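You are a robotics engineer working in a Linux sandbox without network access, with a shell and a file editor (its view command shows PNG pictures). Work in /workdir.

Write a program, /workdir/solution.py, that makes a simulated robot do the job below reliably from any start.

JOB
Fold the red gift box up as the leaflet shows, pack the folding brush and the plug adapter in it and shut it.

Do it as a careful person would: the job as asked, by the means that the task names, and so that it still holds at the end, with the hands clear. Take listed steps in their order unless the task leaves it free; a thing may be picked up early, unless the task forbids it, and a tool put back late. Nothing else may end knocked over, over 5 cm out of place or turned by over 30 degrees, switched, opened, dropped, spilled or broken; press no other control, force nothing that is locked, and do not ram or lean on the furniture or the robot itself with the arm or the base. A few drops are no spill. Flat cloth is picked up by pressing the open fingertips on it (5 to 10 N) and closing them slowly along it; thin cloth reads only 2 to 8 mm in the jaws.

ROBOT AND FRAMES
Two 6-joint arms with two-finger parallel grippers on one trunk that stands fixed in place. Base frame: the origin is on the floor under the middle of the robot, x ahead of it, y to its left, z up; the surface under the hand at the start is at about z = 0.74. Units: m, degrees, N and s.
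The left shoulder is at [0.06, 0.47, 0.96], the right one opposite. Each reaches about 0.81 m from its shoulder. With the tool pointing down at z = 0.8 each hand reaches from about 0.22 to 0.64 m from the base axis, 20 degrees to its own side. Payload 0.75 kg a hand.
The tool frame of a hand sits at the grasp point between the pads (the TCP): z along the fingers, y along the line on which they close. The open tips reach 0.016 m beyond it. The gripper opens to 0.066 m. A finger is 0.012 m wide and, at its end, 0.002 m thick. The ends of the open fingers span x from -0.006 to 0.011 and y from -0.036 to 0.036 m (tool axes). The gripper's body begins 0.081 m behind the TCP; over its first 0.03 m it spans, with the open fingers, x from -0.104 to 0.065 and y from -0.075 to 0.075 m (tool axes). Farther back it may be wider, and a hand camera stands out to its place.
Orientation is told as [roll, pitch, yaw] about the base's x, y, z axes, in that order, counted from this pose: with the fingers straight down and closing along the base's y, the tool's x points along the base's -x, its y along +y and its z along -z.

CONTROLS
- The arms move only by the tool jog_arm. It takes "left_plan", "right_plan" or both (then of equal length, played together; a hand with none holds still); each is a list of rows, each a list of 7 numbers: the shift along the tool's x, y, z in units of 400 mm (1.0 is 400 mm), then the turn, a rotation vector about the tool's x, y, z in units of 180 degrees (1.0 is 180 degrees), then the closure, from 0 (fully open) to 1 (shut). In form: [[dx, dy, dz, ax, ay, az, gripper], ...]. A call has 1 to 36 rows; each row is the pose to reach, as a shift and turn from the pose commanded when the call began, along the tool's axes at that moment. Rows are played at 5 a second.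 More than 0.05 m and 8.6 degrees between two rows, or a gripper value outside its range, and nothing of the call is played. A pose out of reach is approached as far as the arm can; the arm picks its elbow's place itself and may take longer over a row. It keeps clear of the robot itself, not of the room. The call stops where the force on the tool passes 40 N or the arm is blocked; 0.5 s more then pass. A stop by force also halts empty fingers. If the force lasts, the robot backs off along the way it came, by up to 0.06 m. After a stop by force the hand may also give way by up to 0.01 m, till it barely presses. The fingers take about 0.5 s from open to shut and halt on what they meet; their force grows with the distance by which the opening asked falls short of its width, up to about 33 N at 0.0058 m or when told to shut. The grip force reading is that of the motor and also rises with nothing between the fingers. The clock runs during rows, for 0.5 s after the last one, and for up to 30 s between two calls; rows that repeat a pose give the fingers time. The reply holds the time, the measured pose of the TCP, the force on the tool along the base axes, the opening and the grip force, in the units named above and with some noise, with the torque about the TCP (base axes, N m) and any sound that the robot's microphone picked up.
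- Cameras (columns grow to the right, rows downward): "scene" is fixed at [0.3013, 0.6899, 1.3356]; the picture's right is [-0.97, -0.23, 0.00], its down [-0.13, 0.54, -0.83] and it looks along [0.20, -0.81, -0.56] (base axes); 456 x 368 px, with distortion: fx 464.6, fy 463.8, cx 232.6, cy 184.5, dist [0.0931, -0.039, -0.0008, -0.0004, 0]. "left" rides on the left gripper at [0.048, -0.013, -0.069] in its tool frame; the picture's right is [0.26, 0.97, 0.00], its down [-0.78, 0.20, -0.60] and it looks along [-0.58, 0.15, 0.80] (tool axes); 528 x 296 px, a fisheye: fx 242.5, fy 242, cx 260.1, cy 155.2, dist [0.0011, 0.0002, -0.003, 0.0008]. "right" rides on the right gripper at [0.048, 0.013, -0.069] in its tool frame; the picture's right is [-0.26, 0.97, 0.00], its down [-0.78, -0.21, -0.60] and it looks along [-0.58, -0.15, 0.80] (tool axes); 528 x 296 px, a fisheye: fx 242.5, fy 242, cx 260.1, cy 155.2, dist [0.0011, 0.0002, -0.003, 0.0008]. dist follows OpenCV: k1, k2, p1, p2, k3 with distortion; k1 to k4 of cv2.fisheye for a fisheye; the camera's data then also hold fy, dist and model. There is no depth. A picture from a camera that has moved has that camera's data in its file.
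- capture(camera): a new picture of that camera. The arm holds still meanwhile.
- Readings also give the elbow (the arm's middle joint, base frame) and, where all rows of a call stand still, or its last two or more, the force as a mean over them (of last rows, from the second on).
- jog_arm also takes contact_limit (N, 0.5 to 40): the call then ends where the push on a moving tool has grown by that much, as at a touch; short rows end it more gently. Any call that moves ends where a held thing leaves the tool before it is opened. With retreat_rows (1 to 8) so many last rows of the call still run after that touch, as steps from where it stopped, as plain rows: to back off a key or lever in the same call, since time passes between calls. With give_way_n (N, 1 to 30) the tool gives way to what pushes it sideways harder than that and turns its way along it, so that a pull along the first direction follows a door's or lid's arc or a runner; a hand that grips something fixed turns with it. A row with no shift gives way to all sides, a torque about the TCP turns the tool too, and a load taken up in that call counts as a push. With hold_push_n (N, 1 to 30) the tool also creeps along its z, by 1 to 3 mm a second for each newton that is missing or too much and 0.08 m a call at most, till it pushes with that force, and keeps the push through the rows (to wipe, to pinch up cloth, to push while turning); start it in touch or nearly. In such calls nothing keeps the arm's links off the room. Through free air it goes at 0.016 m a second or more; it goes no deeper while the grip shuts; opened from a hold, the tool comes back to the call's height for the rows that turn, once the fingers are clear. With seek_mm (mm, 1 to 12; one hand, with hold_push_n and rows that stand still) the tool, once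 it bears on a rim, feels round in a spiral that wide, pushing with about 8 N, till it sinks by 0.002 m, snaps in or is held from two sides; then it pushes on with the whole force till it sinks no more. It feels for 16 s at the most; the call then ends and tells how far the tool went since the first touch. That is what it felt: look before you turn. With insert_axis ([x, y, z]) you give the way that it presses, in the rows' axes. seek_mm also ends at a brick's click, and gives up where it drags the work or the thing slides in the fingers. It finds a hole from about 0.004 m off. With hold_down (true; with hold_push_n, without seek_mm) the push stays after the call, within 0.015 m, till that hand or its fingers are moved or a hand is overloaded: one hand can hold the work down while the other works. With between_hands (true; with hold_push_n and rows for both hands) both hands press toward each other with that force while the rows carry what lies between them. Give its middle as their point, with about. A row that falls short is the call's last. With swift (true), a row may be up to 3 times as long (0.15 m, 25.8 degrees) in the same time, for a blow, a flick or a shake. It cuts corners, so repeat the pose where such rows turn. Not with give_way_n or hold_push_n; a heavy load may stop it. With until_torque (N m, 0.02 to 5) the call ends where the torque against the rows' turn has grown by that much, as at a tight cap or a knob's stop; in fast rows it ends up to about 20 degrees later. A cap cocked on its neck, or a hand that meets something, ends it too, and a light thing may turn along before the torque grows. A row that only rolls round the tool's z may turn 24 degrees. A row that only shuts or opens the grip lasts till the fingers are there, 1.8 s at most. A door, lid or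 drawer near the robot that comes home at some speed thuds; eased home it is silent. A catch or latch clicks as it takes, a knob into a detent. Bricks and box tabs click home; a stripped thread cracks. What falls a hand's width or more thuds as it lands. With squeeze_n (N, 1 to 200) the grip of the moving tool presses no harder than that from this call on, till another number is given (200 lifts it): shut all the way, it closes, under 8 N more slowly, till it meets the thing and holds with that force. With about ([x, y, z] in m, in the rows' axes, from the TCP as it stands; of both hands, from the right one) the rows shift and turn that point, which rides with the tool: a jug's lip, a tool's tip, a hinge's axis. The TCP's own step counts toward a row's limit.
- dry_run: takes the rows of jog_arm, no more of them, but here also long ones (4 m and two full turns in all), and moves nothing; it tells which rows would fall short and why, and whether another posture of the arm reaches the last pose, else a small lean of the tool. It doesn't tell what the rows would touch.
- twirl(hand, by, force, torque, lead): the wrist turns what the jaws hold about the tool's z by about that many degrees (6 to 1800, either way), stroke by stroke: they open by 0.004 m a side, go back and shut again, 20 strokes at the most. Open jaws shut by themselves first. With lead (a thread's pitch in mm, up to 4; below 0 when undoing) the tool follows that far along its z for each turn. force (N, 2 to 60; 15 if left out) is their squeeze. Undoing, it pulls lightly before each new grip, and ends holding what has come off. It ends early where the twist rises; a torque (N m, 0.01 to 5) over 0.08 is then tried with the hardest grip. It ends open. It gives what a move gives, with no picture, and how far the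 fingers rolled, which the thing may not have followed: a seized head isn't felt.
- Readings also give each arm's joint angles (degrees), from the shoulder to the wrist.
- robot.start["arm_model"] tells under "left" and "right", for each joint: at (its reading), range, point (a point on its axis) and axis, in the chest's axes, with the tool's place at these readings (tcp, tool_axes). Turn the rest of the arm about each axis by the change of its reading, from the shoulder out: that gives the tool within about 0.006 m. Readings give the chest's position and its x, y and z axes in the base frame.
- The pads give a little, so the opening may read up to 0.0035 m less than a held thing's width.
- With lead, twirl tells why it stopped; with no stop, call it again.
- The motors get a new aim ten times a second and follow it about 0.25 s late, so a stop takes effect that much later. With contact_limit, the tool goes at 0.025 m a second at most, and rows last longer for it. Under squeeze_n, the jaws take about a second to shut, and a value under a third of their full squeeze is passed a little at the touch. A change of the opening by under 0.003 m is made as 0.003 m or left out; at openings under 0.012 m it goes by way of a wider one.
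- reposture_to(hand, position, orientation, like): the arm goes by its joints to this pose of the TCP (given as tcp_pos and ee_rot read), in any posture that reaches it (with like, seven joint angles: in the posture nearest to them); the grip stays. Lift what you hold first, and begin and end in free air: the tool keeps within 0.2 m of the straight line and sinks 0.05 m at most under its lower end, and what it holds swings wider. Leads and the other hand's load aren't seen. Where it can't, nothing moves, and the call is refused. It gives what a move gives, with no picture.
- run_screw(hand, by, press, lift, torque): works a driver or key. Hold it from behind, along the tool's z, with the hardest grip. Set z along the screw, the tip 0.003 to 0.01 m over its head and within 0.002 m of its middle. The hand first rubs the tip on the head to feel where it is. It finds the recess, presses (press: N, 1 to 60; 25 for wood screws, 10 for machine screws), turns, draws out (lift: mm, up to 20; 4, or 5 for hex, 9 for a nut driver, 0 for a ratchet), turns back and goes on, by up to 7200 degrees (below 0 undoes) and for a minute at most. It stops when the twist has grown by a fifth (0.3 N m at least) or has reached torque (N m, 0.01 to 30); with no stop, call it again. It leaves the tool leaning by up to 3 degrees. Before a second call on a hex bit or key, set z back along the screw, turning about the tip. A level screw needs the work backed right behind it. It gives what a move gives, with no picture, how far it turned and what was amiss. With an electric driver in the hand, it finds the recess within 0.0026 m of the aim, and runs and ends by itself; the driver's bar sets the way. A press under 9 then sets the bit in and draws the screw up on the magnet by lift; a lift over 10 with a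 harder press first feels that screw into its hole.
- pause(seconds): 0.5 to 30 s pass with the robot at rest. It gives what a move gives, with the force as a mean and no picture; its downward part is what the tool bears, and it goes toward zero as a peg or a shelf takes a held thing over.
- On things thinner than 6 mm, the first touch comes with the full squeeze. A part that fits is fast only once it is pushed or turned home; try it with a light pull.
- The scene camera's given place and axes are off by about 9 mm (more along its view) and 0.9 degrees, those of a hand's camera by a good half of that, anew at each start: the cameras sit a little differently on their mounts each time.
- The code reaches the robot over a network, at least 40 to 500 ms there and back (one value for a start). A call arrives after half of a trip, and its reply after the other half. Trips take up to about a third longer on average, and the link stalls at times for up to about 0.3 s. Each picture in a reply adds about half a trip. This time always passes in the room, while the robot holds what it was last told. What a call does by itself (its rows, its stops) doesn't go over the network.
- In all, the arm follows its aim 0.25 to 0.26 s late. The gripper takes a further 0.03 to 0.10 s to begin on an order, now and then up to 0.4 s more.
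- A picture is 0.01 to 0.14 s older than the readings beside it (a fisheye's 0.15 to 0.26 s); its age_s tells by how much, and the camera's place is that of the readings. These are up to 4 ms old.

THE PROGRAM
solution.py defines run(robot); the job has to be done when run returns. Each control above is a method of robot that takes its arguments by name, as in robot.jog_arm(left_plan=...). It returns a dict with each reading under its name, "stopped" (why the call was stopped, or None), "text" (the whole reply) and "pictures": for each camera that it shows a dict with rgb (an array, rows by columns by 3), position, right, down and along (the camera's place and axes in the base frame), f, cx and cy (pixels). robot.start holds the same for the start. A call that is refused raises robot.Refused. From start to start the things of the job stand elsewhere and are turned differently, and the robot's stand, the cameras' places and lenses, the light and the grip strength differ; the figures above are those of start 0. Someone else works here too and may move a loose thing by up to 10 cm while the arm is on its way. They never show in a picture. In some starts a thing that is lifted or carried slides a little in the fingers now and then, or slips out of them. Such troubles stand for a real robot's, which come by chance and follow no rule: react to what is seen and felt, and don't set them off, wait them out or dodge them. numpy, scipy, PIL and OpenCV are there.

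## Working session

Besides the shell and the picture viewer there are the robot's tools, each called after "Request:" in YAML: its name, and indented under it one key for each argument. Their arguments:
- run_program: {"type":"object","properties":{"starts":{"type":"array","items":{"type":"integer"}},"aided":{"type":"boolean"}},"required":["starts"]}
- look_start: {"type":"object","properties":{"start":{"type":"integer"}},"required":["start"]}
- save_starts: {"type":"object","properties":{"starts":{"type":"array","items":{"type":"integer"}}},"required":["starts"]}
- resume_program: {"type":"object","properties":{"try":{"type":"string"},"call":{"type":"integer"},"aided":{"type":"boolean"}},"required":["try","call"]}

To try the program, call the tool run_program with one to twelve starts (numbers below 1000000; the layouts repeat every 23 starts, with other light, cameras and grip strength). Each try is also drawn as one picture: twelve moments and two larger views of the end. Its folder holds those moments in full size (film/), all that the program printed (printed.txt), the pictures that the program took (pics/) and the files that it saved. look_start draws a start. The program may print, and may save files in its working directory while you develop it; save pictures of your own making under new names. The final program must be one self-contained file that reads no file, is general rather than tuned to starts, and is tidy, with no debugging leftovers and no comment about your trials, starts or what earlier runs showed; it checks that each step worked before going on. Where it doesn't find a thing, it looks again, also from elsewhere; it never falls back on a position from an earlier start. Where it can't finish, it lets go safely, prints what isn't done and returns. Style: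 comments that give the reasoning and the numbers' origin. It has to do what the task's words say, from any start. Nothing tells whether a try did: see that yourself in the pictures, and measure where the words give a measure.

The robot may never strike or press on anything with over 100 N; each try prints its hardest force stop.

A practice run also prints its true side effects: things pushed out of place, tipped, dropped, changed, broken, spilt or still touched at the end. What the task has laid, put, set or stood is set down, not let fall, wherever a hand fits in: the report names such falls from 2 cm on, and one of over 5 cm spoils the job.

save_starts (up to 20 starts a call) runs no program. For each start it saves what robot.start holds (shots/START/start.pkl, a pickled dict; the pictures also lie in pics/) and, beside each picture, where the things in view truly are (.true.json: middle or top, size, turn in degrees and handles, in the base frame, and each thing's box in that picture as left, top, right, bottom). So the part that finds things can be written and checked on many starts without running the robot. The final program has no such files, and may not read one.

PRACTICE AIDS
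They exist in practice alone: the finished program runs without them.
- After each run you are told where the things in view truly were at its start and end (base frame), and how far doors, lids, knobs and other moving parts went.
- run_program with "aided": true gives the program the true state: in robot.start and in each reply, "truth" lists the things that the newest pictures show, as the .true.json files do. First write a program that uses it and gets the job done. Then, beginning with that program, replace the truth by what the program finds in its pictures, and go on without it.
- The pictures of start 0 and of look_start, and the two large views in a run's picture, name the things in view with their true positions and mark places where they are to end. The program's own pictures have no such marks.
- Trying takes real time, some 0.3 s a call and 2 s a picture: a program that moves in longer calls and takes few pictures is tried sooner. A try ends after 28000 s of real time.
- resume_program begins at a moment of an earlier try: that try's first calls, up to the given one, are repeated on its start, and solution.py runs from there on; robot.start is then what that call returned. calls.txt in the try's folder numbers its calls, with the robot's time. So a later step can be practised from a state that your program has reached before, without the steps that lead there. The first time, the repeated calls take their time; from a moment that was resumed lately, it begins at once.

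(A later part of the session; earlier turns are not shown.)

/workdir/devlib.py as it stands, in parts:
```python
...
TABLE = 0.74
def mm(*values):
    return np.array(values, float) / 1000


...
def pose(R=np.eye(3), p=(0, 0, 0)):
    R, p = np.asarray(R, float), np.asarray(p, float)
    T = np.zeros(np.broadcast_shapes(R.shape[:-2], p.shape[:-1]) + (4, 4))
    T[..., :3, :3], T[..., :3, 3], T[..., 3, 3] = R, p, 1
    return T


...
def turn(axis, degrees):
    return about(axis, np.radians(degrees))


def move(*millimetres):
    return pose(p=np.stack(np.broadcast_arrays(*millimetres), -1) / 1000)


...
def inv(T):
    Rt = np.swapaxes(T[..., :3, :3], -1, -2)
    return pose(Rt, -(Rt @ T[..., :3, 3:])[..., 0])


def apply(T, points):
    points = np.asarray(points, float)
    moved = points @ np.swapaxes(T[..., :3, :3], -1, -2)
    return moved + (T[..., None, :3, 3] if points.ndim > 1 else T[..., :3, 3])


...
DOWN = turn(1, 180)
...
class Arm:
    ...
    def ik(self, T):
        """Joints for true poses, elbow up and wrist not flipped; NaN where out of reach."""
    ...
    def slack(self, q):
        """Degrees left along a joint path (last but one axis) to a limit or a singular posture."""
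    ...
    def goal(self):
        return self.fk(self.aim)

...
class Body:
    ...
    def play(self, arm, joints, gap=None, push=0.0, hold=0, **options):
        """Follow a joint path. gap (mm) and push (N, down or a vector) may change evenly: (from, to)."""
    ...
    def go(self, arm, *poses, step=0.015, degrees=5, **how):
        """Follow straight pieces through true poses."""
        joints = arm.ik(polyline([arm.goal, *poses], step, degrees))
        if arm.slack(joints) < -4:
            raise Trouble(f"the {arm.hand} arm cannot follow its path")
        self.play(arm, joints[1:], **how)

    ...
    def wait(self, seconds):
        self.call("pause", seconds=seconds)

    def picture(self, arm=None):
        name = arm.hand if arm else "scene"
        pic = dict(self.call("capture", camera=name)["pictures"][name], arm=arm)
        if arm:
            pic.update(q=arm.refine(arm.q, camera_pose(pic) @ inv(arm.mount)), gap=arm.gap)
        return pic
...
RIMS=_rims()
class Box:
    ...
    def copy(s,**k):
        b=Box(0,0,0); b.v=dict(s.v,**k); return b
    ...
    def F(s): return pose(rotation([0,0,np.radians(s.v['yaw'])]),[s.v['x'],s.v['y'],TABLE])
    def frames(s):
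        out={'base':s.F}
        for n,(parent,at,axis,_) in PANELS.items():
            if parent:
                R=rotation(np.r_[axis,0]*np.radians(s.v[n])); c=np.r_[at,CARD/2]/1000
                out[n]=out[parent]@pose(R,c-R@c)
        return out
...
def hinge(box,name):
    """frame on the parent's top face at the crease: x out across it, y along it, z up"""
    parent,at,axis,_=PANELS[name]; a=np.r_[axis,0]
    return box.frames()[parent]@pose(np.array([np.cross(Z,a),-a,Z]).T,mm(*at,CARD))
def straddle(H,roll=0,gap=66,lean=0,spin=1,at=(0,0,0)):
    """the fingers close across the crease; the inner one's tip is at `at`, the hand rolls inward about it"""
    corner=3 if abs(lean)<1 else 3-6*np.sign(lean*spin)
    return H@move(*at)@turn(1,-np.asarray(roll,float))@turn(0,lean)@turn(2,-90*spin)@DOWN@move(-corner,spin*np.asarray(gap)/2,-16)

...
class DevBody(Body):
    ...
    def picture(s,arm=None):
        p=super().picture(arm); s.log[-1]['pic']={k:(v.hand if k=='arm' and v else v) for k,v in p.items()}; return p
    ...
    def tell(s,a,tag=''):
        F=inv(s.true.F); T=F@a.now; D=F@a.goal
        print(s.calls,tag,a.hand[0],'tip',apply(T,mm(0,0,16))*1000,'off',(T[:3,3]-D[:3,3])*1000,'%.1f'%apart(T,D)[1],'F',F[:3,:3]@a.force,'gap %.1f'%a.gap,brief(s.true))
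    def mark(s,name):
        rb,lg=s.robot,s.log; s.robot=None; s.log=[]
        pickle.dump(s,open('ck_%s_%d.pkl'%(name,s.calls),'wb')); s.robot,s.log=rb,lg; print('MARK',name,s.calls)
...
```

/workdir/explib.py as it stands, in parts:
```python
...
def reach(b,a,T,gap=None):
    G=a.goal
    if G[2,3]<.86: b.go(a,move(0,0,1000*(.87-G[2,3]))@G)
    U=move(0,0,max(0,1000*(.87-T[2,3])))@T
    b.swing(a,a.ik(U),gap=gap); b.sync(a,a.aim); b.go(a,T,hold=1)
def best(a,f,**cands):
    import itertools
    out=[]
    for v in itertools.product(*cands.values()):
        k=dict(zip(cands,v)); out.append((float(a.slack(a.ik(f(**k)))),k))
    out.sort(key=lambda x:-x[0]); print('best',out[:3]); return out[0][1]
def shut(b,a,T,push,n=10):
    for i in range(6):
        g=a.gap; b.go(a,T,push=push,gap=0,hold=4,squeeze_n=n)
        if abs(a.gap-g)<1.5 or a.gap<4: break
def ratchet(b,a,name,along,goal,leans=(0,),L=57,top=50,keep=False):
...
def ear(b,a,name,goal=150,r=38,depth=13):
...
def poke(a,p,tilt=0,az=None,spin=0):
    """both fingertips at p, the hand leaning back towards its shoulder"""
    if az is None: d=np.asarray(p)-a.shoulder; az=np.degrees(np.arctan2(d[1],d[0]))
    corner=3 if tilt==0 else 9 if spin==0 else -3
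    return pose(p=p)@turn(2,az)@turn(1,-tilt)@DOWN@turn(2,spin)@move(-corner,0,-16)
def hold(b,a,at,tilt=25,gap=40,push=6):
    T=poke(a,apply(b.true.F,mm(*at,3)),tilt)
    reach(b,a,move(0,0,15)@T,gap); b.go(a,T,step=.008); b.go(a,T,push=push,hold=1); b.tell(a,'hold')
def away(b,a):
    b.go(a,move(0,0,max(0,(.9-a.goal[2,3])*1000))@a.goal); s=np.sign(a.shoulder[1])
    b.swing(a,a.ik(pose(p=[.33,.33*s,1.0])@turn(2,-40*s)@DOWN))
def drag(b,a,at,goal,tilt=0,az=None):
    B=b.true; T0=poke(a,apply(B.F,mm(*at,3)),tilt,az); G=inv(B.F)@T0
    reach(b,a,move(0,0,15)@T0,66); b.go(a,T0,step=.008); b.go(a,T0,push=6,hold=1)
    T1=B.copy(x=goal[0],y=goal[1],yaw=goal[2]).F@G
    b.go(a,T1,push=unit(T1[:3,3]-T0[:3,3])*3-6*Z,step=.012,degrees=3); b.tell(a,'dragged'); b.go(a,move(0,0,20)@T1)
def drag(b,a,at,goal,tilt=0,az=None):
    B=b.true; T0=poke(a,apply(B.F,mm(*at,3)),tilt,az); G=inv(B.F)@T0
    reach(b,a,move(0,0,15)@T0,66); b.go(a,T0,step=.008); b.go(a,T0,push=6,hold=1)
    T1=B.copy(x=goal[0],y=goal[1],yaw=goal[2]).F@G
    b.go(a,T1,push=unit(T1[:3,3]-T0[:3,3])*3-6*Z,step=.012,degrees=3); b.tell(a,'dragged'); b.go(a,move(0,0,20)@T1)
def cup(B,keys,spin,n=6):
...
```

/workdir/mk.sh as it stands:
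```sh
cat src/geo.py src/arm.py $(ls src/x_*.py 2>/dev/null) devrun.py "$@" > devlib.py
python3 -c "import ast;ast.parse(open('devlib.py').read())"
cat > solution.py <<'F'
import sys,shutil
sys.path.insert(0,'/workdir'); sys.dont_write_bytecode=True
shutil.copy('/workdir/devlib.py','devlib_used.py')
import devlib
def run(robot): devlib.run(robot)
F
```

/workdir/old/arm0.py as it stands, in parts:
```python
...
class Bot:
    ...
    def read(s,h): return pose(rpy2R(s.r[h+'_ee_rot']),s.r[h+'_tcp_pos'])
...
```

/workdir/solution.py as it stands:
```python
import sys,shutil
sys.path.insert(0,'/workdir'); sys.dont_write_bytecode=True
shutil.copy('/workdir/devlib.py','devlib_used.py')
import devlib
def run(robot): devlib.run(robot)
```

View /workdir/v/a.png

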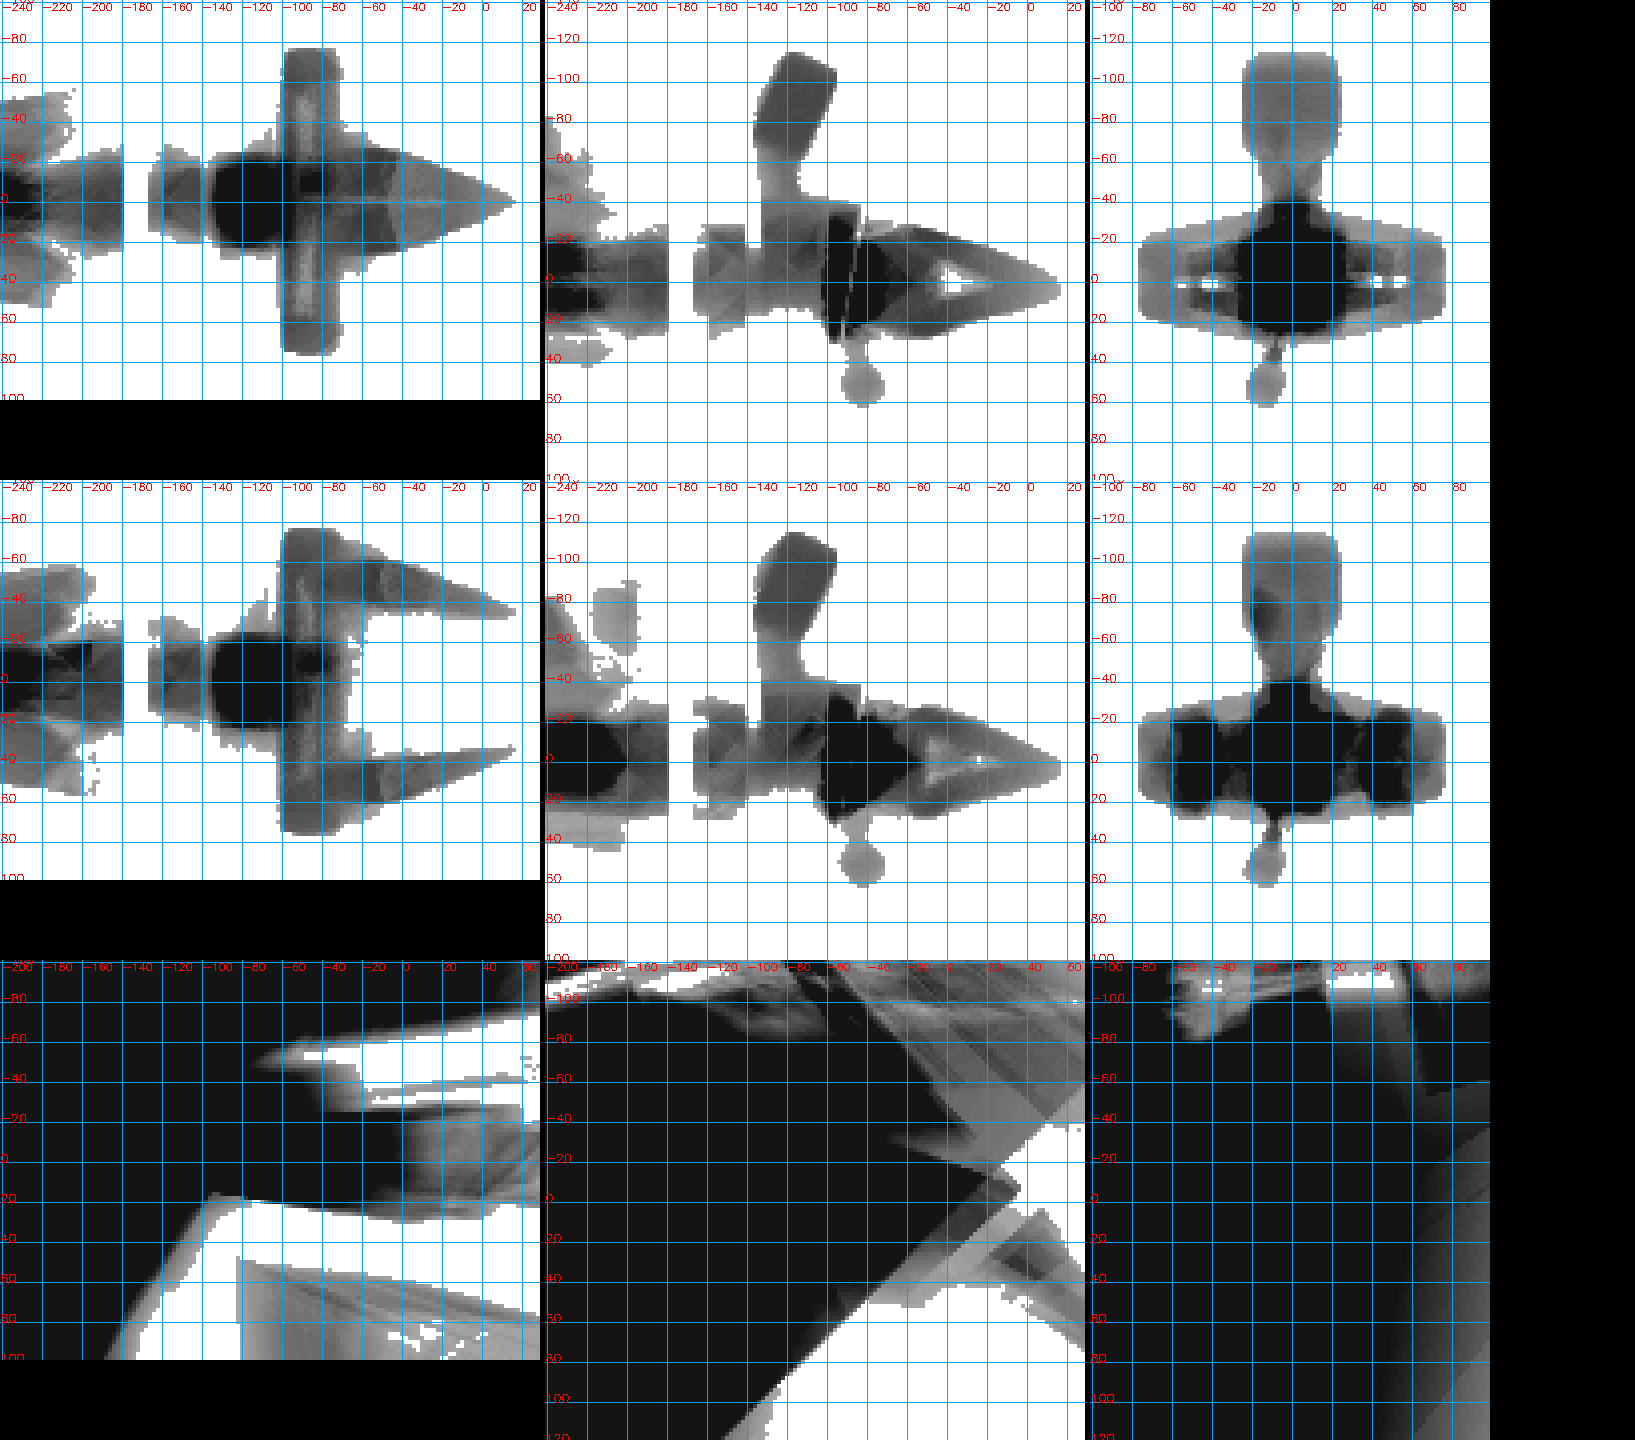

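```bash
cd /workdir; cat > src/x_3shape.py <<'E'
HAND=np.array([[-32,-76,-100,30,76,-71],[-40,-28,-230,28,28,-100],[-115,-24,-135,-40,24,-95],[30,-24,-92,62,24,-70]],float)
def _edges(lo,hi,step=20):
    g=np.stack(np.meshgrid(*[np.linspace(a,b,int(np.ceil((b-a)/step))+1) for a,b in zip(lo,hi)]),-1).reshape(-1,3)
    return g[((g==lo)|(g==hi)).sum(1)>=2]
HULL=np.vstack([_edges(b[:3],b[3:]) for b in HAND])
def hand_points(gap):
    d=np.array([0,22,44,66.,87]); w=np.minimum(d,66)
    f=[np.c_[3-.05*w+sx*(6+.33*w),sy*(gap/2+o*(2+.38*w)),16-d] for sx in(1,-1) for sy in(1,-1) for o in(0,1)]
    return np.vstack([HULL]+f)/1000
def hand_distance(T,gap,points):
    """least distance (mm) from each tool pose's hand to the points"""
    p=apply(inv(T),points).astype(np.float32)*1000; x,y,z=np.moveaxis(p,-1,0)
    def sdf(a,b,c): return np.sqrt(np.maximum(a,0)**2+np.maximum(b,0)**2+np.maximum(c,0)**2)+np.minimum(np.maximum(np.maximum(a,b),c),0)
    w=np.clip(16-z,0,66); ay=np.abs(y); out=ay-np.reshape(gap,(-1,1))/2
    d=sdf(.95*(np.abs(x-3+.05*w)-6-.33*w),np.maximum(-out,.93*(out-2-.38*w)),np.maximum(z-16,-71-z))
    for x0,_,z0,x1,y1,z1 in HAND: d=np.minimum(d,sdf(np.maximum(x0-x,x-x1),ay-y1,np.maximum(z0-z,z-z1)))
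    return d.min(-1)
def card_points(box,names):
    fr=box.frames(); return np.vstack([apply(fr[n],np.c_[RIMS[n][0][::3],np.full(len(RIMS[n][0][::3]),.0015)]) for n in names])
E
cat >> explib.py <<'E'
WALLS=['sideL','sideR','earFL','earFR','earBL','earBR']
def find_hold(b,a,work,gaps,ats,gap=10):
    import itertools
    B=b.true; card=card_points(B,WALLS); H=hand_points(gap); out=[]
    for at,tilt,az,spin in itertools.product(ats,(15,25,35),(-130,-110,-90,-70,-50),(0,90,180,270)):
        T=poke(a,apply(B.F,mm(*at,3)),tilt,az*np.sign(a.shoulder[1]),spin)
        s=a.slack(a.ik(np.array([T,move(0,0,60)@T])))
        if s<8: continue
        P=apply(T,H); c=hand_distance(T[None],gap,card).min(); t=(P[:len(HULL),2].min()-TABLE)*1000
        out.append((min(hand_distance(work,gaps,P).min(),c+15,t+10),c,t,at,tilt,az,spin,T))
    out.sort(key=lambda x:-x[0]); print('holds',[(round(float(o[0])),round(float(o[1])),round(o[2]))+o[3:-1] for o in out[:6]]); return out[0][-1]
def hold_at(b,a,T,gap=10,push=8):
    reach(b,a,move(0,0,15)@T,gap); b.go(a,T,step=.008); b.go(a,T,push=push,hold=1); b.tell(a,'hold')
E
python3 - <<'E'
s=open('explib.py').read()
s=s.replace("    corner=3 if tilt==0 else 9 if spin==0 else -3\n    return pose(p=p)@turn(2,az)@turn(1,-tilt)@DOWN@turn(2,spin)@move(-corner,0,-16)",
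"""    corner=3 if tilt==0 else {0:9,180:-3}.get(spin,3); side={90:-6,270:6}.get(spin,0)
    return pose(p=p)@turn(2,az)@turn(1,-tilt)@DOWN@turn(2,spin)@move(-corner,-side,-16)""")
open('explib.py','w').write(s)
E
cat > exp2.py <<'E'
def body(b,resumed):
    L,R=b.arms
    b.go(R,move(0,0,100)@R.goal)
    k=ratchet(b,R,'inner',0,200,L=56.5,keep=True)
    B=b.true; G=R.now; H=hinge(B,'front')@move(0,0,-1.5); p=apply(inv(H),apply(G,mm(3,0,16)))
    def P(f):
        tip=apply(H@turn(1,-f),p); T=H@turn(1,-f*0.12)@inv(H)@G; T[:3,3]+=tip-apply(T,mm(3,0,16)); return T
    Th=find_hold(b,L,np.array([P(f) for f in (0,30,60,75,92)]+[move(0,0,70)@P(60)]),3,[(x,y) for x in(-30,0,30) for y in (10,25)])
    hold_at(b,L,Th)
    for f0,f1 in((0,30),(30,60),(60,92)):
        b.go(R,*[P(f) for f in np.linspace(f0,f1,8)],hold=25*(f1>90)); b.tell(R,'raised')
    b.picture()
    b.go(R,*[P(f) for f in np.linspace(92,60,8)]); b.go(R,R.goal,gap=50,hold=5,squeeze_n=200); b.go(R,move(0,0,75)@R.goal); b.tell(R,'off'); b.mark('front')
    B=b.true
    keys=[(B.v['front']-10,B.v['rim'],B.v['inner'],28,60),(90,B.v['rim'],B.v['inner']+5,28,60),(88,30,40,28,62),(86,42,55,28,62),(90,50,70,10,50),(90,75,85,0,26),(90,90,90,0,13)]
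    k=best(R,lambda spin:cup(B,keys,spin)[0],spin=(k['spin'],))
    T,g=cup(B,keys[:1]*2,**k); b.go(R,move(0,-20,45)@T[0],gap=g[0]); b.go(R,move(0,-10,0)@T[0])
    for j in range(len(keys)-1):
        T,g=cup(B,keys[j:j+2],n=10,**k); b.play(R,R.ik(T),gap=g,hold=2); b.tell(R,str(keys[j+1]))
        if j==2: b.picture(); b.picture(R); b.go(L,L.goal@move(0,0,-40)); away(b,L)
    b.picture(R)
    shut(b,R,R.goal,0,20); b.tell(R,'squeezed')
    b.go(R,R.goal,gap=25,hold=4,squeeze_n=200); b.go(R,move(0,0,110)@R.goal); b.tell(R,'off'); b.picture(R); b.picture(); b.mark('rolled')
E
sh mk.sh explib.py exp2.py
```

```text
(no output)
```

Request:
resume_program:
  try: "021_start8"
  call: 190
  aided: true

```text
start 8: the program ran to its end; ended at 552 s after 45 calls; force stops 1, the hardest at 40 N; side effects: gift box front is still touched; gift box inner is still touched; picture: runs/026_start8/film.png
truly, at the start (base frame, m): red gift box middle [0.355, -0.144, 0.741], turned 2.0 degrees; folding brush middle [0.575, -0.019, 0.75], turned 47.0 degrees; red gift box inside top [0.355, -0.142, 0.743], turned 2.0 degrees; plug adapter middle [0.59, -0.214, 0.751], turned -128.0 degrees; red gift box lid middle [0.348, 0.041, 0.741], turned to -0.0 degrees (shut 90.0, open 0.0); red gift box back wall middle [0.352, -0.049, 0.741], turned to -0.0 degrees (shut 90.0, open 0.0); red gift box lid flap middle [0.344, 0.126, 0.741], turned to -0.0 degrees (shut 90.0, open 0.0); red gift box right lid wing middle [0.456, 0.049, 0.741], turned to 0.0 degrees (shut 90.0, open 0.0); red gift box left lid wing middle [0.24, 0.04, 0.741], turned to 0.0 degrees (shut 90.0, open 0.0); red gift box right back ear middle [0.472, -0.047, 0.741], turned to 0.0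 degrees (shut 90.0, open 0.0); red gift box left back ear middle [0.232, -0.056, 0.741], turned to 0.0 degrees (shut 90.0, open 0.0); short finger middle [0.465, 0.195, 0.76], turned -90.0 degrees; red gift box inner wall middle [0.362, -0.302, 0.741], turned to -0.0 degrees (shut 90.0, open 0.0); red gift box wall top middle [0.361, -0.271, 0.741], turned to -0.0 degrees (shut 90.0, open 0.0); red gift box front wall middle [0.359, -0.239, 0.741], turned to -0.0 degrees (shut 90.0, open 0.0); red gift box right side middle [0.475, -0.139, 0.741], turned to -0.0 degrees (shut 90.0, open 0.0)
truly, at the end (base frame, m): red gift box middle [0.341, -0.071, 0.741], turned 1.0 degrees; folding brush middle [0.577, -0.019, 0.75], turned 49.0 degrees; plug adapter middle [0.59, -0.214, 0.751], turned -128.0 degrees; red gift box inner wall middle [0.341, -0.104, 0.803], turned to 79.1 degrees (shut 90.0, open 0.0); red gift box wall top middle [0.342, -0.133, 0.802], turned to 10.7 degrees (shut 90.0, open 0.0); red gift box front wall middle [0.342, -0.136, 0.77], turned to 93.9 degrees (shut 90.0, open 0.0); red gift box right front ear middle [0.413, -0.121, 0.775], turned to 114.6 degrees (shut 90.0, open 0.0); red gift box left front ear middle [0.271, -0.124, 0.775], turned to 113.9 degrees (shut 90.0, open 0.0); red gift box right side middle [0.438, -0.069, 0.77], turned to 78.7 degrees (shut 90.0, open 0.0); red gift box left side middle [0.244, -0.073, 0.77], turned to 78.8 degrees (shut 90.0, open 0.0); red gift box right back ear middle [0.407, -0.005, 0.775], turned to 87.3 degrees (shut 90.0, open 0.0); red gift box left back ear middle [0.271, -0.008, 0.775], turned to 86.9 degrees (shut 90.0, open 0.0); red gift box back wall middle [0.338, 0.024, 0.741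], turned to 0.0 degrees (shut 90.0, open 0.0); red gift box lid middle [0.336, 0.114, 0.742], turned to 0.0 degrees (shut 90.0, open 0.0); red gift box right lid wing middle [0.444, 0.12, 0.742], turned to 0.6 degrees (shut 90.0, open 0.0); red gift box left lid wing middle [0.228, 0.115, 0.742], turned to 0.7 degrees (shut 90.0, open 0.0)
truly, parts that move: red gift box lid turns from 90 (shut) to 0 (open) degrees: -0 at the start, -0.2 to -0 on the way, 0 at the end; red gift box back wall turns from 90 (shut) to 0 (open) degrees: -0 at the start, -0 to 0.2 on the way, 0 at the end; red gift box lid flap turns from 90 (shut) to 0 (open) degrees: -0 at the start, -0 to 0.1 on the way, 0.1 at the end; red gift box right lid wing turns from 90 (shut) to 0 (open) degrees: 0 at the start, 0 to 0.7 on the way, 0.6 at the end; red gift box left lid wing turns from 90 (shut) to 0 (open) degrees: 0 at the start, 0 to 0.7 on the way, 0.7 at the end; red gift box right back ear turns from 90 (shut) to 0 (open) degrees: 0 at the start, 0 to 87.8 on the way, 87.3 at the end; red gift box left back ear turns from 90 (shut) to 0 (open) degrees: 0 at the start, 0 to 87.2 on the way, 86.9 at the end; red gift box inner wall turns from 90 (shut) to 0 (open) degrees: -0 at the start, -0 to 79.3 on the way, 79.1 at the end
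eR=70 sideL=76
holds [(14, 12, 56, (0, 25), 25, -90, 180), (13, 0, 56, (30, 25), 25, -70, 180), (13, 0, 30, (-30, 10), 35, -110, 180), (12, 0, 56, (0, 25), 25, -70, 180), (12, -3, 56, (-30, 25), 25, -110, 180), (12, 1, 30, (30, 10), 35, -70, 180)]
216 hold l tip [-1.  21.9  3.8] off [-1.  -0.5 -0.5] 0.4 F [-2.2  5.   9.4] gap 9.1 (0.3321 -0.0826 0.9) rim=6 inner=79 sideR=70 sideL=76
217 raised r tip [   3.3 -125.2   33.1] off [ 0.  -2.8 -3.4] 0.2 F [ 1.4 -1.4 -6.1] gap 2.4 (0.3321 -0.0826 0.9) front=26 rim=6 inner=59 sideR=70 sideL=76
218 raised r tip [   3.1 -102.4   57.2] off [-0.1 -5.  -2.6] 0.5 F [-4.4 -7.4 -0.7] gap 2.4 (0.3321 -0.0826 1.0) front=57 rim=2 inner=39 sideR=70 sideL=76
219 raised r tip [  3.6 -65.8  67.2] off [ 0.5 -3.9 -0.2] 0.6 F [-5.7 -8.9  3.2] gap 2.4 (0.3322 -0.0826 1.0) front=92 rim=-3 inner=14 sideR=69 earFR=95 sideL=76 earFL=97
223 off r tip [  3.5 -97.9 134. ] off [ 0.4 -0.6 -0.8] 0.4 F [-0.6  0.2 -3.4] gap 49.9 (0.3322 -0.0827 1.0) front=51 inner=34 sideR=69 sideL=76
MARK front 223
best [(20.579271512768788, {'spin': -1})]
226 (90, -0.0, 38.5, 28, 60) r tip [  3.9 -68.3  86.6] off [ 0.9 -1.5 -0.2] 0.4 F [-3.5 -4.6  0.7] gap 60.0 (0.3323 -0.0827 1.0) front=87 rim=3 inner=44 sideR=69 sideL=76
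227 (88, 30, 40, 28, 62) r tip [  4.1 -52.6  70.1] off [ 1.  -0.5  2.1] 0.6 F [-4.  -6.3  5.9] gap 62.9 (0.3322 -0.0827 1.0) front=91 rim=6 inner=60 sideR=70 earFR=100 sideL=76 earFL=92
228 (86, 42, 55, 28, 62) r tip [  4.  -44.4  57.9] off [2.2 5.7 9.2] 1.4 F [-4.9 -6.  16. ] gap 64.1 (0.3333 -0.0818 1.3) front=96 rim=8 inner=68 sideR=74 earFR=111 sideL=76 earFL=117
234 (90, 50, 70, 10, 50) r tip [  4.3 -40.   59.6] off [ 5.4 10.9 21.5] 3.2 F [ -9.5 -10.6  25.3] gap 51.6 (0.3366 -0.0779 1.1) front=95 rim=13 inner=74 sideR=78 earFR=116 sideL=78 earFL=115
Traceback (most recent call last):
  File "/workdir/devlib.py", line 519, in run
    try: body(b,robot.start['time_s']>0.5)
         ~~~~^^^^^^^^^^^^^^^^^^^^^^^^^^^^^
  File "/workdir/devlib.py", line 639, in body
    T,g=cup(B,keys[j:j+2],n=10,**k); b.play(R,R.ik(T),gap=g,hold=2); b.tell(R,str(keys[j+1]))
                                     ~~~~~~^^^^^^^^^^^^^^^^^^^^^^^^
  File "/workdir/devlib.py", line 299, in play
    raise Trouble(f"the {arm.hand} arm was stopped: {reply['stopped']}")
devlib.Trouble: the right arm was stopped: stopped in row 8 (right hand): the force on the tool passed its limit at 40 N (the readings are from after the stop); the commanded pose is now the measured one
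```

```bash
cd /workdir; head -14 runs/026_start8/printed.txt | tail -6
```

```text
211 grip r tip [   3.4 -132.4    3.8] off [0.1 6.6 0.9] 0.6 F [-0.2  1.7  9.7] gap 2.4 (0.3321 -0.0825 0.9) rim=7 inner=79 sideR=70 sideL=76
holds [(14, 12, 56, (0, 25), 25, -90, 180), (13, 0, 56, (30, 25), 25, -70, 180), (13, 0, 30, (-30, 10), 35, -110, 180), (12, 0, 56, (0, 25), 25, -70, 180), (12, -3, 56, (-30, 25), 25, -110, 180), (12, 1, 30, (30, 10), 35, -70, 180)]
216 hold l tip [-1.  21.9  3.8] off [-1.  -0.5 -0.5] 0.4 F [-2.2  5.   9.4] gap 9.1 (0.3321 -0.0826 0.9) rim=6 inner=79 sideR=70 sideL=76
217 raised r tip [   3.3 -125.2   33.1] off [ 0.  -2.8 -3.4] 0.2 F [ 1.4 -1.4 -6.1] gap 2.4 (0.3321 -0.0826 0.9) front=26 rim=6 inner=59 sideR=70 sideL=76
218 raised r tip [   3.1 -102.4   57.2] off [-0.1 -5.  -2.6] 0.5 F [-4.4 -7.4 -0.7] gap 2.4 (0.3321 -0.0826 1.0) front=57 rim=2 inner=39 sideR=70 sideL=76
219 raised r tip [  3.6 -65.8  67.2] off [ 0.5 -3.9 -0.2] 0.6 F [-5.7 -8.9  3.2] gap 2.4 (0.3322 -0.0826 1.0) front=92 rim=-3 inner=14 sideR=69 earFR=95 sideL=76 earFL=97
```

```bash
cd /workdir; cp runs/026_start8/ck_front_223.pkl resume.pkl
cat >> explib.py <<'E'
def cup(B,keys,spin,n=6,s=44):
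    out=[];gaps=[]
    for k0,k1 in zip(keys,keys[1:]):
        for t in np.linspace(0,1,n+1)[1:]:
            f,r,i,rho,free=np.array(k0)*(1-t)+np.array(k1)*t
            fr=B.copy(front=f,rim=r,inner=i).frames(); p=apply(fr['inner'],mm(0,-130.5-s,0))
            h=apply(inv(fr['front']),p)[2]*1000; g=min(64,(h+free)/np.cos(np.radians(rho-(90-f))))
            H=B.F@move(*apply(inv(B.F),p)*1000)@turn(2,-90)
            out.append(straddle(H,-rho,g,spin=spin)); gaps.append(g)
    return np.array(out),np.array(gaps)
E
cat > exp2.py <<'E'
def body(b,resumed):
    L,R=b.arms; k=dict(spin=-1)
    B=b.true
    keys=[(B.v['front']-10,B.v['rim'],B.v['inner'],28,30),(76,2,45,28,20),(76,6,70,28,10),(77,10,93,25,4),(80,15,105,18,3),(84,22,115,10,3),(87,40,118,0,3),(89,60,113,0,3),(90,75,105,0,3)]
    T,g=cup(B,keys[:1]*2,**k); b.go(R,move(0,-20,45)@T[0],gap=g[0]); b.go(R,move(0,-10,0)@T[0])
    for j in range(len(keys)-1):
        T,g=cup(B,keys[j:j+2],n=6,**k); b.play(R,R.ik(T),gap=g,hold=2); b.tell(R,str(keys[j+1])); b.picture(R)
        if j==2: b.picture(); b.go(L,L.goal@move(0,0,-40)); away(b,L)
    shut(b,R,R.goal,0,20); b.tell(R,'squeezed')
    b.go(R,R.goal,gap=25,hold=4,squeeze_n=200); b.go(R,move(0,0,110)@R.goal); b.tell(R,'off'); b.picture(R); b.picture(); b.mark('rolled')
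E
sh mk.sh explib.py exp2.py
```

```text
(no output)
```

Request:
resume_program:
  try: "026_start8"
  call: 223
  aided: true

```text
start 8: the program ran to its end; ended at 553 s after 17 calls; force stops 1, the hardest at 40 N; side effects: gift box roll is still touched; gift box inner is still touched; picture: runs/027_start8/film.png
truly, at the start (base frame, m): red gift box middle [0.355, -0.144, 0.741], turned 2.0 degrees; folding brush middle [0.575, -0.019, 0.75], turned 47.0 degrees; red gift box inside top [0.355, -0.142, 0.743], turned 2.0 degrees; plug adapter middle [0.59, -0.214, 0.751], turned -128.0 degrees; red gift box lid middle [0.348, 0.041, 0.741], turned to -0.0 degrees (shut 90.0, open 0.0); red gift box back wall middle [0.352, -0.049, 0.741], turned to -0.0 degrees (shut 90.0, open 0.0); red gift box lid flap middle [0.344, 0.126, 0.741], turned to -0.0 degrees (shut 90.0, open 0.0); red gift box right lid wing middle [0.456, 0.049, 0.741], turned to 0.0 degrees (shut 90.0, open 0.0); red gift box left lid wing middle [0.24, 0.04, 0.741], turned to 0.0 degrees (shut 90.0, open 0.0); red gift box right back ear middle [0.472, -0.047, 0.741], turned to 0.0 degrees (shut 90.0, open 0.0); red gift box left back ear middle [0.232, -0.056, 0.741], turned to 0.0 degrees (shut 90.0, open 0.0); short finger middle [0.465, 0.195, 0.76], turned -90.0 degrees; red gift box inner wall middle [0.362, -0.302, 0.741], turned to -0.0 degrees (shut 90.0, open 0.0); red gift box wall top middle [0.361, -0.271, 0.741], turned to -0.0 degrees (shut 90.0, open 0.0); red gift box front wall middle [0.359, -0.239, 0.741], turned to -0.0 degrees (shut 90.0, open 0.0); red gift box right side middle [0.475, -0.139, 0.741], turned to -0.0 degrees (shut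 90.0, open 0.0)
truly, at the end (base frame, m): red gift box middle [0.341, -0.072, 0.741], turned 2.0 degrees; folding brush middle [0.577, -0.019, 0.75], turned 49.0 degrees; plug adapter middle [0.59, -0.214, 0.751], turned -128.0 degrees; red gift box inner wall middle [0.342, -0.107, 0.804], turned to 81.7 degrees (shut 90.0, open 0.0); red gift box wall top middle [0.342, -0.136, 0.802], turned to 8.7 degrees (shut 90.0, open 0.0); red gift box front wall middle [0.342, -0.138, 0.77], turned to 92.1 degrees (shut 90.0, open 0.0); red gift box right front ear middle [0.413, -0.122, 0.775], turned to 113.7 degrees (shut 90.0, open 0.0); red gift box left front ear middle [0.273, -0.132, 0.775], turned to 100.2 degrees (shut 90.0, open 0.0); red gift box right side middle [0.438, -0.07, 0.77], turned to 78.0 degrees (shut 90.0, open 0.0); red gift box left side middle [0.243, -0.075, 0.77], turned to 78.3 degrees (shut 90.0, open 0.0); red gift box right back ear middle [0.408, -0.006, 0.775], turned to 87.4 degrees (shut 90.0, open 0.0); red gift box left back ear middle [0.27, -0.009, 0.775], turned to 87.0 degrees (shut 90.0, open 0.0); red gift box back wall middle [0.338, 0.023, 0.741], turned to 0.0 degrees (shut 90.0, open 0.0); red gift box lid middle [0.336, 0.113, 0.741], turned to -0.0 degrees (shut 90.0, open 0.0); red gift box right lid wing middle [0.443, 0.119, 0.742], turned to 0.6 degrees (shut 90.0, open 0.0); red gift box left lid wing middle [0.227, 0.113, 0.742], turned to 0.7 degrees (shut 90.0, open 0.0)
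truly, parts that move: red gift box lid turns from 90 (shut) to 0 (open) degrees: -0 at the start, -0.1 to -0 on the way, -0 at the end; red gift box back wall turns from 90 (shut) to 0 (open) degrees: -0 at the start, -0 to 0.2 on the way, 0 at the end; red gift box lid flap turns from 90 (shut) to 0 (open) degrees: -0 at the start, -0 to 0.1 on the way, 0.1 at the end; red gift box right lid wing turns from 90 (shut) to 0 (open) degrees: 0 at the start, 0 to 0.7 on the way, 0.6 at the end; red gift box left lid wing turns from 90 (shut) to 0 (open) degrees: 0 at the start, 0 to 0.7 on the way, 0.7 at the end; red gift box right back ear turns from 90 (shut) to 0 (open) degrees: 0 at the start, 0 to 87.8 on the way, 87.4 at the end; red gift box left back ear turns from 90 (shut) to 0 (open) degrees: 0 at the start, 0 to 87.2 on the way, 87 at the end; red gift box inner wall turns from 90 (shut) to 0 (open) degrees: -0 at the start, -0 to 82.6 on the way, 81.7 at the end
226 (76, 2, 45, 28, 20) r tip [  2.9 -84.3  88.4] off [-0.1 -1.2 -0.2] 0.4 F [-3.9 -3.9  1.1] gap 55.0 (0.3323 -0.0827 1.0) front=79 rim=2 inner=41 sideR=69 sideL=76
228 (76, 6, 70, 28, 10) r tip [  3.1 -66.9  74.3] off [0.2 0.9 1.8] 0.4 F [-4.4 -3.1  4. ] gap 55.2 (0.3323 -0.0827 1.0) front=81 rim=7 inner=62 sideR=69 sideL=76
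230 (77, 10, 93, 25, 4) r tip [  3.8 -49.   64.8] off [0.5 9.4 9.9] 1.7 F [-4.6 -1.8 10.9] gap 51.6 (0.3322 -0.0827 1.0) front=92 rim=7 inner=68 sideR=71 earFR=106 sideL=76 earFL=96
236 (80, 15, 105, 18, 3) r tip [  3.6 -45.5  61.5] off [ 2.2 11.3 17.4] 2.5 F [-8.2 -7.3 20.4] gap 46.8 (0.3341 -0.0809 1.1) front=92 rim=12 inner=73 sideR=74 earFR=112 sideL=77 earFL=99
238 (84, 22, 115, 10, 3) r tip [  3.5 -45.7  61.3] off [ 6.8 14.7 27.3] 3.7 F [-8.7 -8.7 29.3] gap 43.4 (0.3386 -0.0765 1.4) front=92 rim=7 inner=82 sideR=77 earFR=113 sideL=78 earFL=100
Traceback (most recent call last):
  File "/workdir/devlib.py", line 519, in run
    try: body(b,robot.start['time_s']>0.5)
         ~~~~^^^^^^^^^^^^^^^^^^^^^^^^^^^^^
  File "/workdir/devlib.py", line 637, in body
    T,g=cup(B,keys[j:j+2],n=6,**k); b.play(R,R.ik(T),gap=g,hold=2); b.tell(R,str(keys[j+1])); b.picture(R)
                                    ~~~~~~^^^^^^^^^^^^^^^^^^^^^^^^
  File "/workdir/devlib.py", line 299, in play
    raise Trouble(f"the {arm.hand} arm was stopped: {reply['stopped']}")
devlib.Trouble: the right arm was stopped: stopped in row 6 (right hand): the force on the tool passed its limit at 40 N (the readings are from after the stop); the commanded pose is now the measured one
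```

```bash
cd /workdir; cp runs/019_start8/ck_sideR_70.pkl resume.pkl; tail -5 runs/019_start8/printed.txt
cat > exp2.py <<'E'
def body(b,resumed):
    L,R=b.arms
    hold(b,L,(0,190),25)
    B=b.true
    def P(s,spin=1):
        p=apply(inv(B.F)@B.copy(sideL=s).frames()['sideL'],mm(-91.5-47,0,0))*1000
        return straddle(B.F@move(*p)@turn(2,180),-np.interp(s,(90,130),(15,0)),0,spin=spin)
    k=best(R,lambda spin:np.array([P(s,spin) for s in (60,90,120,150)]),spin=(1,-1))
    reach(b,R,move(-8,0,0)@P(68,**k),0)
    b.go(R,*[P(s,**k) for s in np.linspace(68,125,10)]); b.tell(R,'125')
    for s,f in((135,0),(145,0),(150,3),(150,7),(152,12),(152,18)):
        b.go(R,P(s,**k),push=f,step=.004,hold=10); b.tell(R,'%d %d'%(s,f))
    b.picture(R); b.wait(5); b.go(R,*[P(s,**k) for s in np.linspace(150,70,10)],hold=3); b.tell(R,'off')
E
sh mk.sh explib.py exp2.py
```

```text
94 turned r tip [ 60.6 -71.1  44.1] off [-0.5 -1.2 -0.5] 0.2 F [-8.1 -5.5  2.8] gap 2.6 (0.3352 -0.0406 6.4) sideR=88 earFR=80 sideL=76 earFL=57
96 turned r tip [ 64.2 -48.6  43.8] off [ 0.6  0.4 -0.3] 0.2 F [-5.1 -4.9  1.2] gap 2.6 (0.3365 -0.0382 6.9) sideR=89 earFR=120 sideL=76 earFL=57
97 back r tip [ 65.  -81.3  44.5] off [-1.1  1.4 -0.2] 0.3 F [ 6.4  6.6 -3. ] gap 2.6 (0.3345 -0.0390 6.2) sideR=87 earFR=60 sideL=76 earFL=57
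99 off r tip [ 66.2 -82.8  80. ] off [-0.2 -0.1  0.3] 0.2 F [-0.2 -0.4 -3.7] gap 19.7 (0.3342 -0.0391 6.3) sideR=70 earFR=60 sideL=76 earFL=57
MARK earsF 101
```

Request:
resume_program:
  try: "019_start8"
  call: 70
  aided: true

```text
start 8: the program ran to its end; ended at 225 s after 19 calls; force stops 0; side effects: gift box lid is still touched; picture: runs/028_start8/film.png
truly, at the start (base frame, m): red gift box middle [0.355, -0.144, 0.741], turned 2.0 degrees; folding brush middle [0.575, -0.019, 0.75], turned 47.0 degrees; red gift box inside top [0.355, -0.142, 0.743], turned 2.0 degrees; plug adapter middle [0.59, -0.214, 0.751], turned -128.0 degrees; red gift box lid middle [0.348, 0.041, 0.741], turned to -0.0 degrees (shut 90.0, open 0.0); red gift box back wall middle [0.352, -0.049, 0.741], turned to -0.0 degrees (shut 90.0, open 0.0); red gift box lid flap middle [0.344, 0.126, 0.741], turned to -0.0 degrees (shut 90.0, open 0.0); red gift box right lid wing middle [0.456, 0.049, 0.741], turned to 0.0 degrees (shut 90.0, open 0.0); red gift box left lid wing middle [0.24, 0.04, 0.741], turned to 0.0 degrees (shut 90.0, open 0.0); red gift box right back ear middle [0.472, -0.047, 0.741], turned to 0.0 degrees (shut 90.0, open 0.0); red gift box left back ear middle [0.232, -0.056, 0.741], turned to 0.0 degrees (shut 90.0, open 0.0); short finger middle [0.465, 0.195, 0.76], turned -90.0 degrees; red gift box inner wall middle [0.362, -0.302, 0.741], turned to -0.0 degrees (shut 90.0, open 0.0); red gift box wall top middle [0.361, -0.271, 0.741], turned to -0.0 degrees (shut 90.0, open 0.0); red gift box front wall middle [0.359, -0.239, 0.741], turned to -0.0 degrees (shut 90.0, open 0.0); red gift box right side middle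 [0.475, -0.139, 0.741], turned to -0.0 degrees (shut 90.0, open 0.0)
truly, at the end (base frame, m): red gift box middle [0.377, -0.138, 0.741], turned 3.0 degrees; folding brush middle [0.577, -0.019, 0.75], turned 49.0 degrees; red gift box inside top [0.377, -0.137, 0.743], turned 3.0 degrees; plug adapter middle [0.59, -0.214, 0.751], turned -128.0 degrees; red gift box lid middle [0.367, 0.047, 0.741], turned to 0.0 degrees (shut 90.0, open 0.0); red gift box left side middle [0.288, -0.143, 0.77], turned to 93.3 degrees (shut 90.0, open 0.0); red gift box lid flap middle [0.362, 0.132, 0.741], turned to 0.1 degrees (shut 90.0, open 0.0); red gift box left back ear middle [0.267, -0.056, 0.771], turned to -31.5 degrees (shut 90.0, open 0.0); red gift box back wall middle [0.372, -0.043, 0.741], turned to -0.0 degrees (shut 90.0, open 0.0); red gift box left front ear middle [0.277, -0.232, 0.771], turned to -31.3 degrees (shut 90.0, open 0.0); red gift box left lid wing middle [0.259, 0.044, 0.742], turned to 0.9 degrees (shut 90.0, open 0.0); red gift box right lid wing middle [0.475, 0.056, 0.742], turned to 0.8 degrees (shut 90.0, open 0.0); red gift box right back ear middle [0.473, -0.04, 0.768], turned to 0.3 degrees (shut 90.0, open 0.0); red gift box front wall middle [0.383, -0.234, 0.742], turned to 0.0 degrees (shut 90.0, open 0.0); short finger middle [0.465, 0.195, 0.76], turned -90.0 degrees; red gift box wall top middle [0.384, -0.265, 0.742], turned to 0.0 degrees (shut 90.0, open 0.0)
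truly, parts that move: red gift box lid turns from 90 (shut) to 0 (open) degrees: -0 at the start, -0 to -0 on the way, 0 at the end; red gift box back wall turns from 90 (shut) to 0 (open) degrees: -0 at the start, -0 to -0 on the way, -0 at the end; red gift box lid flap turns from 90 (shut) to 0 (open) degrees: -0 at the start, -0 to 0.1 on the way, 0.1 at the end; red gift box right lid wing turns from 90 (shut) to 0 (open) degrees: 0 at the start, 0 to 0.8 on the way, 0.8 at the end; red gift box left lid wing turns from 90 (shut) to 0 (open) degrees: 0 at the start, 0 to 0.9 on the way, 0.9 at the end; red gift box right back ear turns from 90 (shut) to 0 (open) degrees: 0 at the start, 0 to 0.3 on the way, 0.3 at the end; red gift box left back ear turns from 90 (shut) to 0 (open) degrees: 0 at the start, -61.5 to 0 on the way, -31.5 at the end; red gift box inner wall turns from 90 (shut) to 0 (open) degrees: -0 at the start, -0 to -0 on the way, -0 at the end
75 hold l tip [  3.  183.    6.9] off [-1.3 -0.3  0.1] 0.5 F [-2.7  3.1  8.2] gap 39.8 (0.3760 -0.1378 2.9) sideR=70 sideL~75
best [(26.89231903627958, {'spin': 1}), (1.6175103731025264, {'spin': -1})]
80 125 r tip [-69.7   5.4  41.4] off [-2.9  1.6  0.5] 0.5 F [-5.7 -4.2  2.4] gap 0.0 (0.3771 -0.1384 3.1) sideR=70 sideL=122
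81 135 0 r tip [-63.    6.   36.6] off [-2.7  2.3  0.8] 0.4 F [-5.7 -4.1  2.5] gap 0.0 (0.3770 -0.1384 3.1) sideR=70 sideL=133
82 145 0 r tip [-58.5   6.   32.1] off [-3.5  2.4  2.4] 0.5 F [-7.5 -5.7  7.9] gap 0.0 (0.3771 -0.1383 3.1) sideR=70 sideL=140 earFL=-8 earBL=-8
83 150 3 r tip [-55.8   6.   29. ] off [-3.2  2.2  2.7] 0.3 F [-7.3 -5.9 12.8] gap 0.0 (0.3770 -0.1383 3.1) sideR=70 sideL=145 earFL=-19 earBL=-19
84 150 7 r tip [-55.1   6.2  27.7] off [-2.4  2.4  1.4] 0.3 F [-4.4 -2.6 11.9] gap 0.0 (0.3772 -0.1383 3.2) sideR=70 sideL=147 earFL=-24 earBL=-24
85 152 12 r tip [-54.1   6.2  25.9] off [-2.2  2.5  1.1] 0.2 F [-4.3 -2.6 16.1] gap 0.0 (0.3772 -0.1383 3.1) sideR=70 sideL=150 earFL=-31 earBL=-31
86 152 18 r tip [-52.8   5.9  23.5] off [-0.9  2.2 -1.4] 0.1 F [-2.9 -1.4 17.7] gap 0.0 (0.3772 -0.1383 3.1) sideR=70 sideL=153 earFL=-44 earBL=-44
89 off r tip [-109.6    4.4   45.1] off [ 0.5  0.4 -0.1] 0.4 F [ 2.8  4.8 -2.6] gap 0.0 (0.3772 -0.1384 3.1) sideR~70 sideL=93 earFL=-31 earBL=-32
```

```bash
cd /workdir; cat >> explib.py <<'E'
def overbend(b,a,name,goal=151,r=47,along=0,push=12):
    B=b.true; H=hinge(B,name)@move(0,0,-1.5)
    def P(s,spin):
        p=apply(turn(1,-s),mm(r,0,-1.5))*1000
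        return straddle(H,0,40,spin=spin,at=(p[0]-40,along,p[2]))
    k=best(a,lambda spin:np.array([P(s,spin) for s in (60,90,120,150)]),spin=(1,-1))
    s0=B.v[name]-10
    reach(b,a,move(0,0,25)@P(s0,**k),40); b.go(a,P(s0,**k))
    b.go(a,*[P(s,**k) for s in np.linspace(s0,135,10)]); b.tell(a,'135')
    n=(H@turn(1,-goal))[:3,2]
    b.go(a,P(goal,**k),push=push*n,step=.003,hold=30); b.tell(a,'pressed')
    b.go(a,*[P(s,**k) for s in np.linspace(135,75,8)]); b.go(a,move(0,0,30)@a.goal); b.tell(a,'off')
E
cat > exp2.py <<'E'
def body(b,resumed):
    L,R=b.arms
    hold(b,L,(0,190),25); b.picture()
    overbend(b,R,'sideL'); b.picture(); overbend(b,R,'sideR',goal=153); b.picture(R); away(b,L)
    drag(b,R,(0,-20),(.355,-.09,0),10); b.picture(R)
    hold(b,L,(0,200),20)
    ear(b,R,'earFL'); b.picture(R); ear(b,R,'earFR'); b.picture(R); b.picture(); away(b,L)
    drag(b,R,(0,0),(.35,-.06,0),15); b.picture(R)
    hold(b,R,(0,-150),20)
    ear(b,L,'earBL'); b.picture(L); away(b,L)
    drag(b,R,(0,0),(.29,-.03,0),15); b.picture(R)
    hold(b,R,(0,-150),20)
    ear(b,L,'earBR'); b.picture(L); away(b,L)
    drag(b,R,(0,0),(.33,-.08,0),15); b.picture(R); b.picture(); b.tell(R)
    b.mark('earsB')
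E
sh mk.sh explib.py exp2.py
```

```text
(no output)
```

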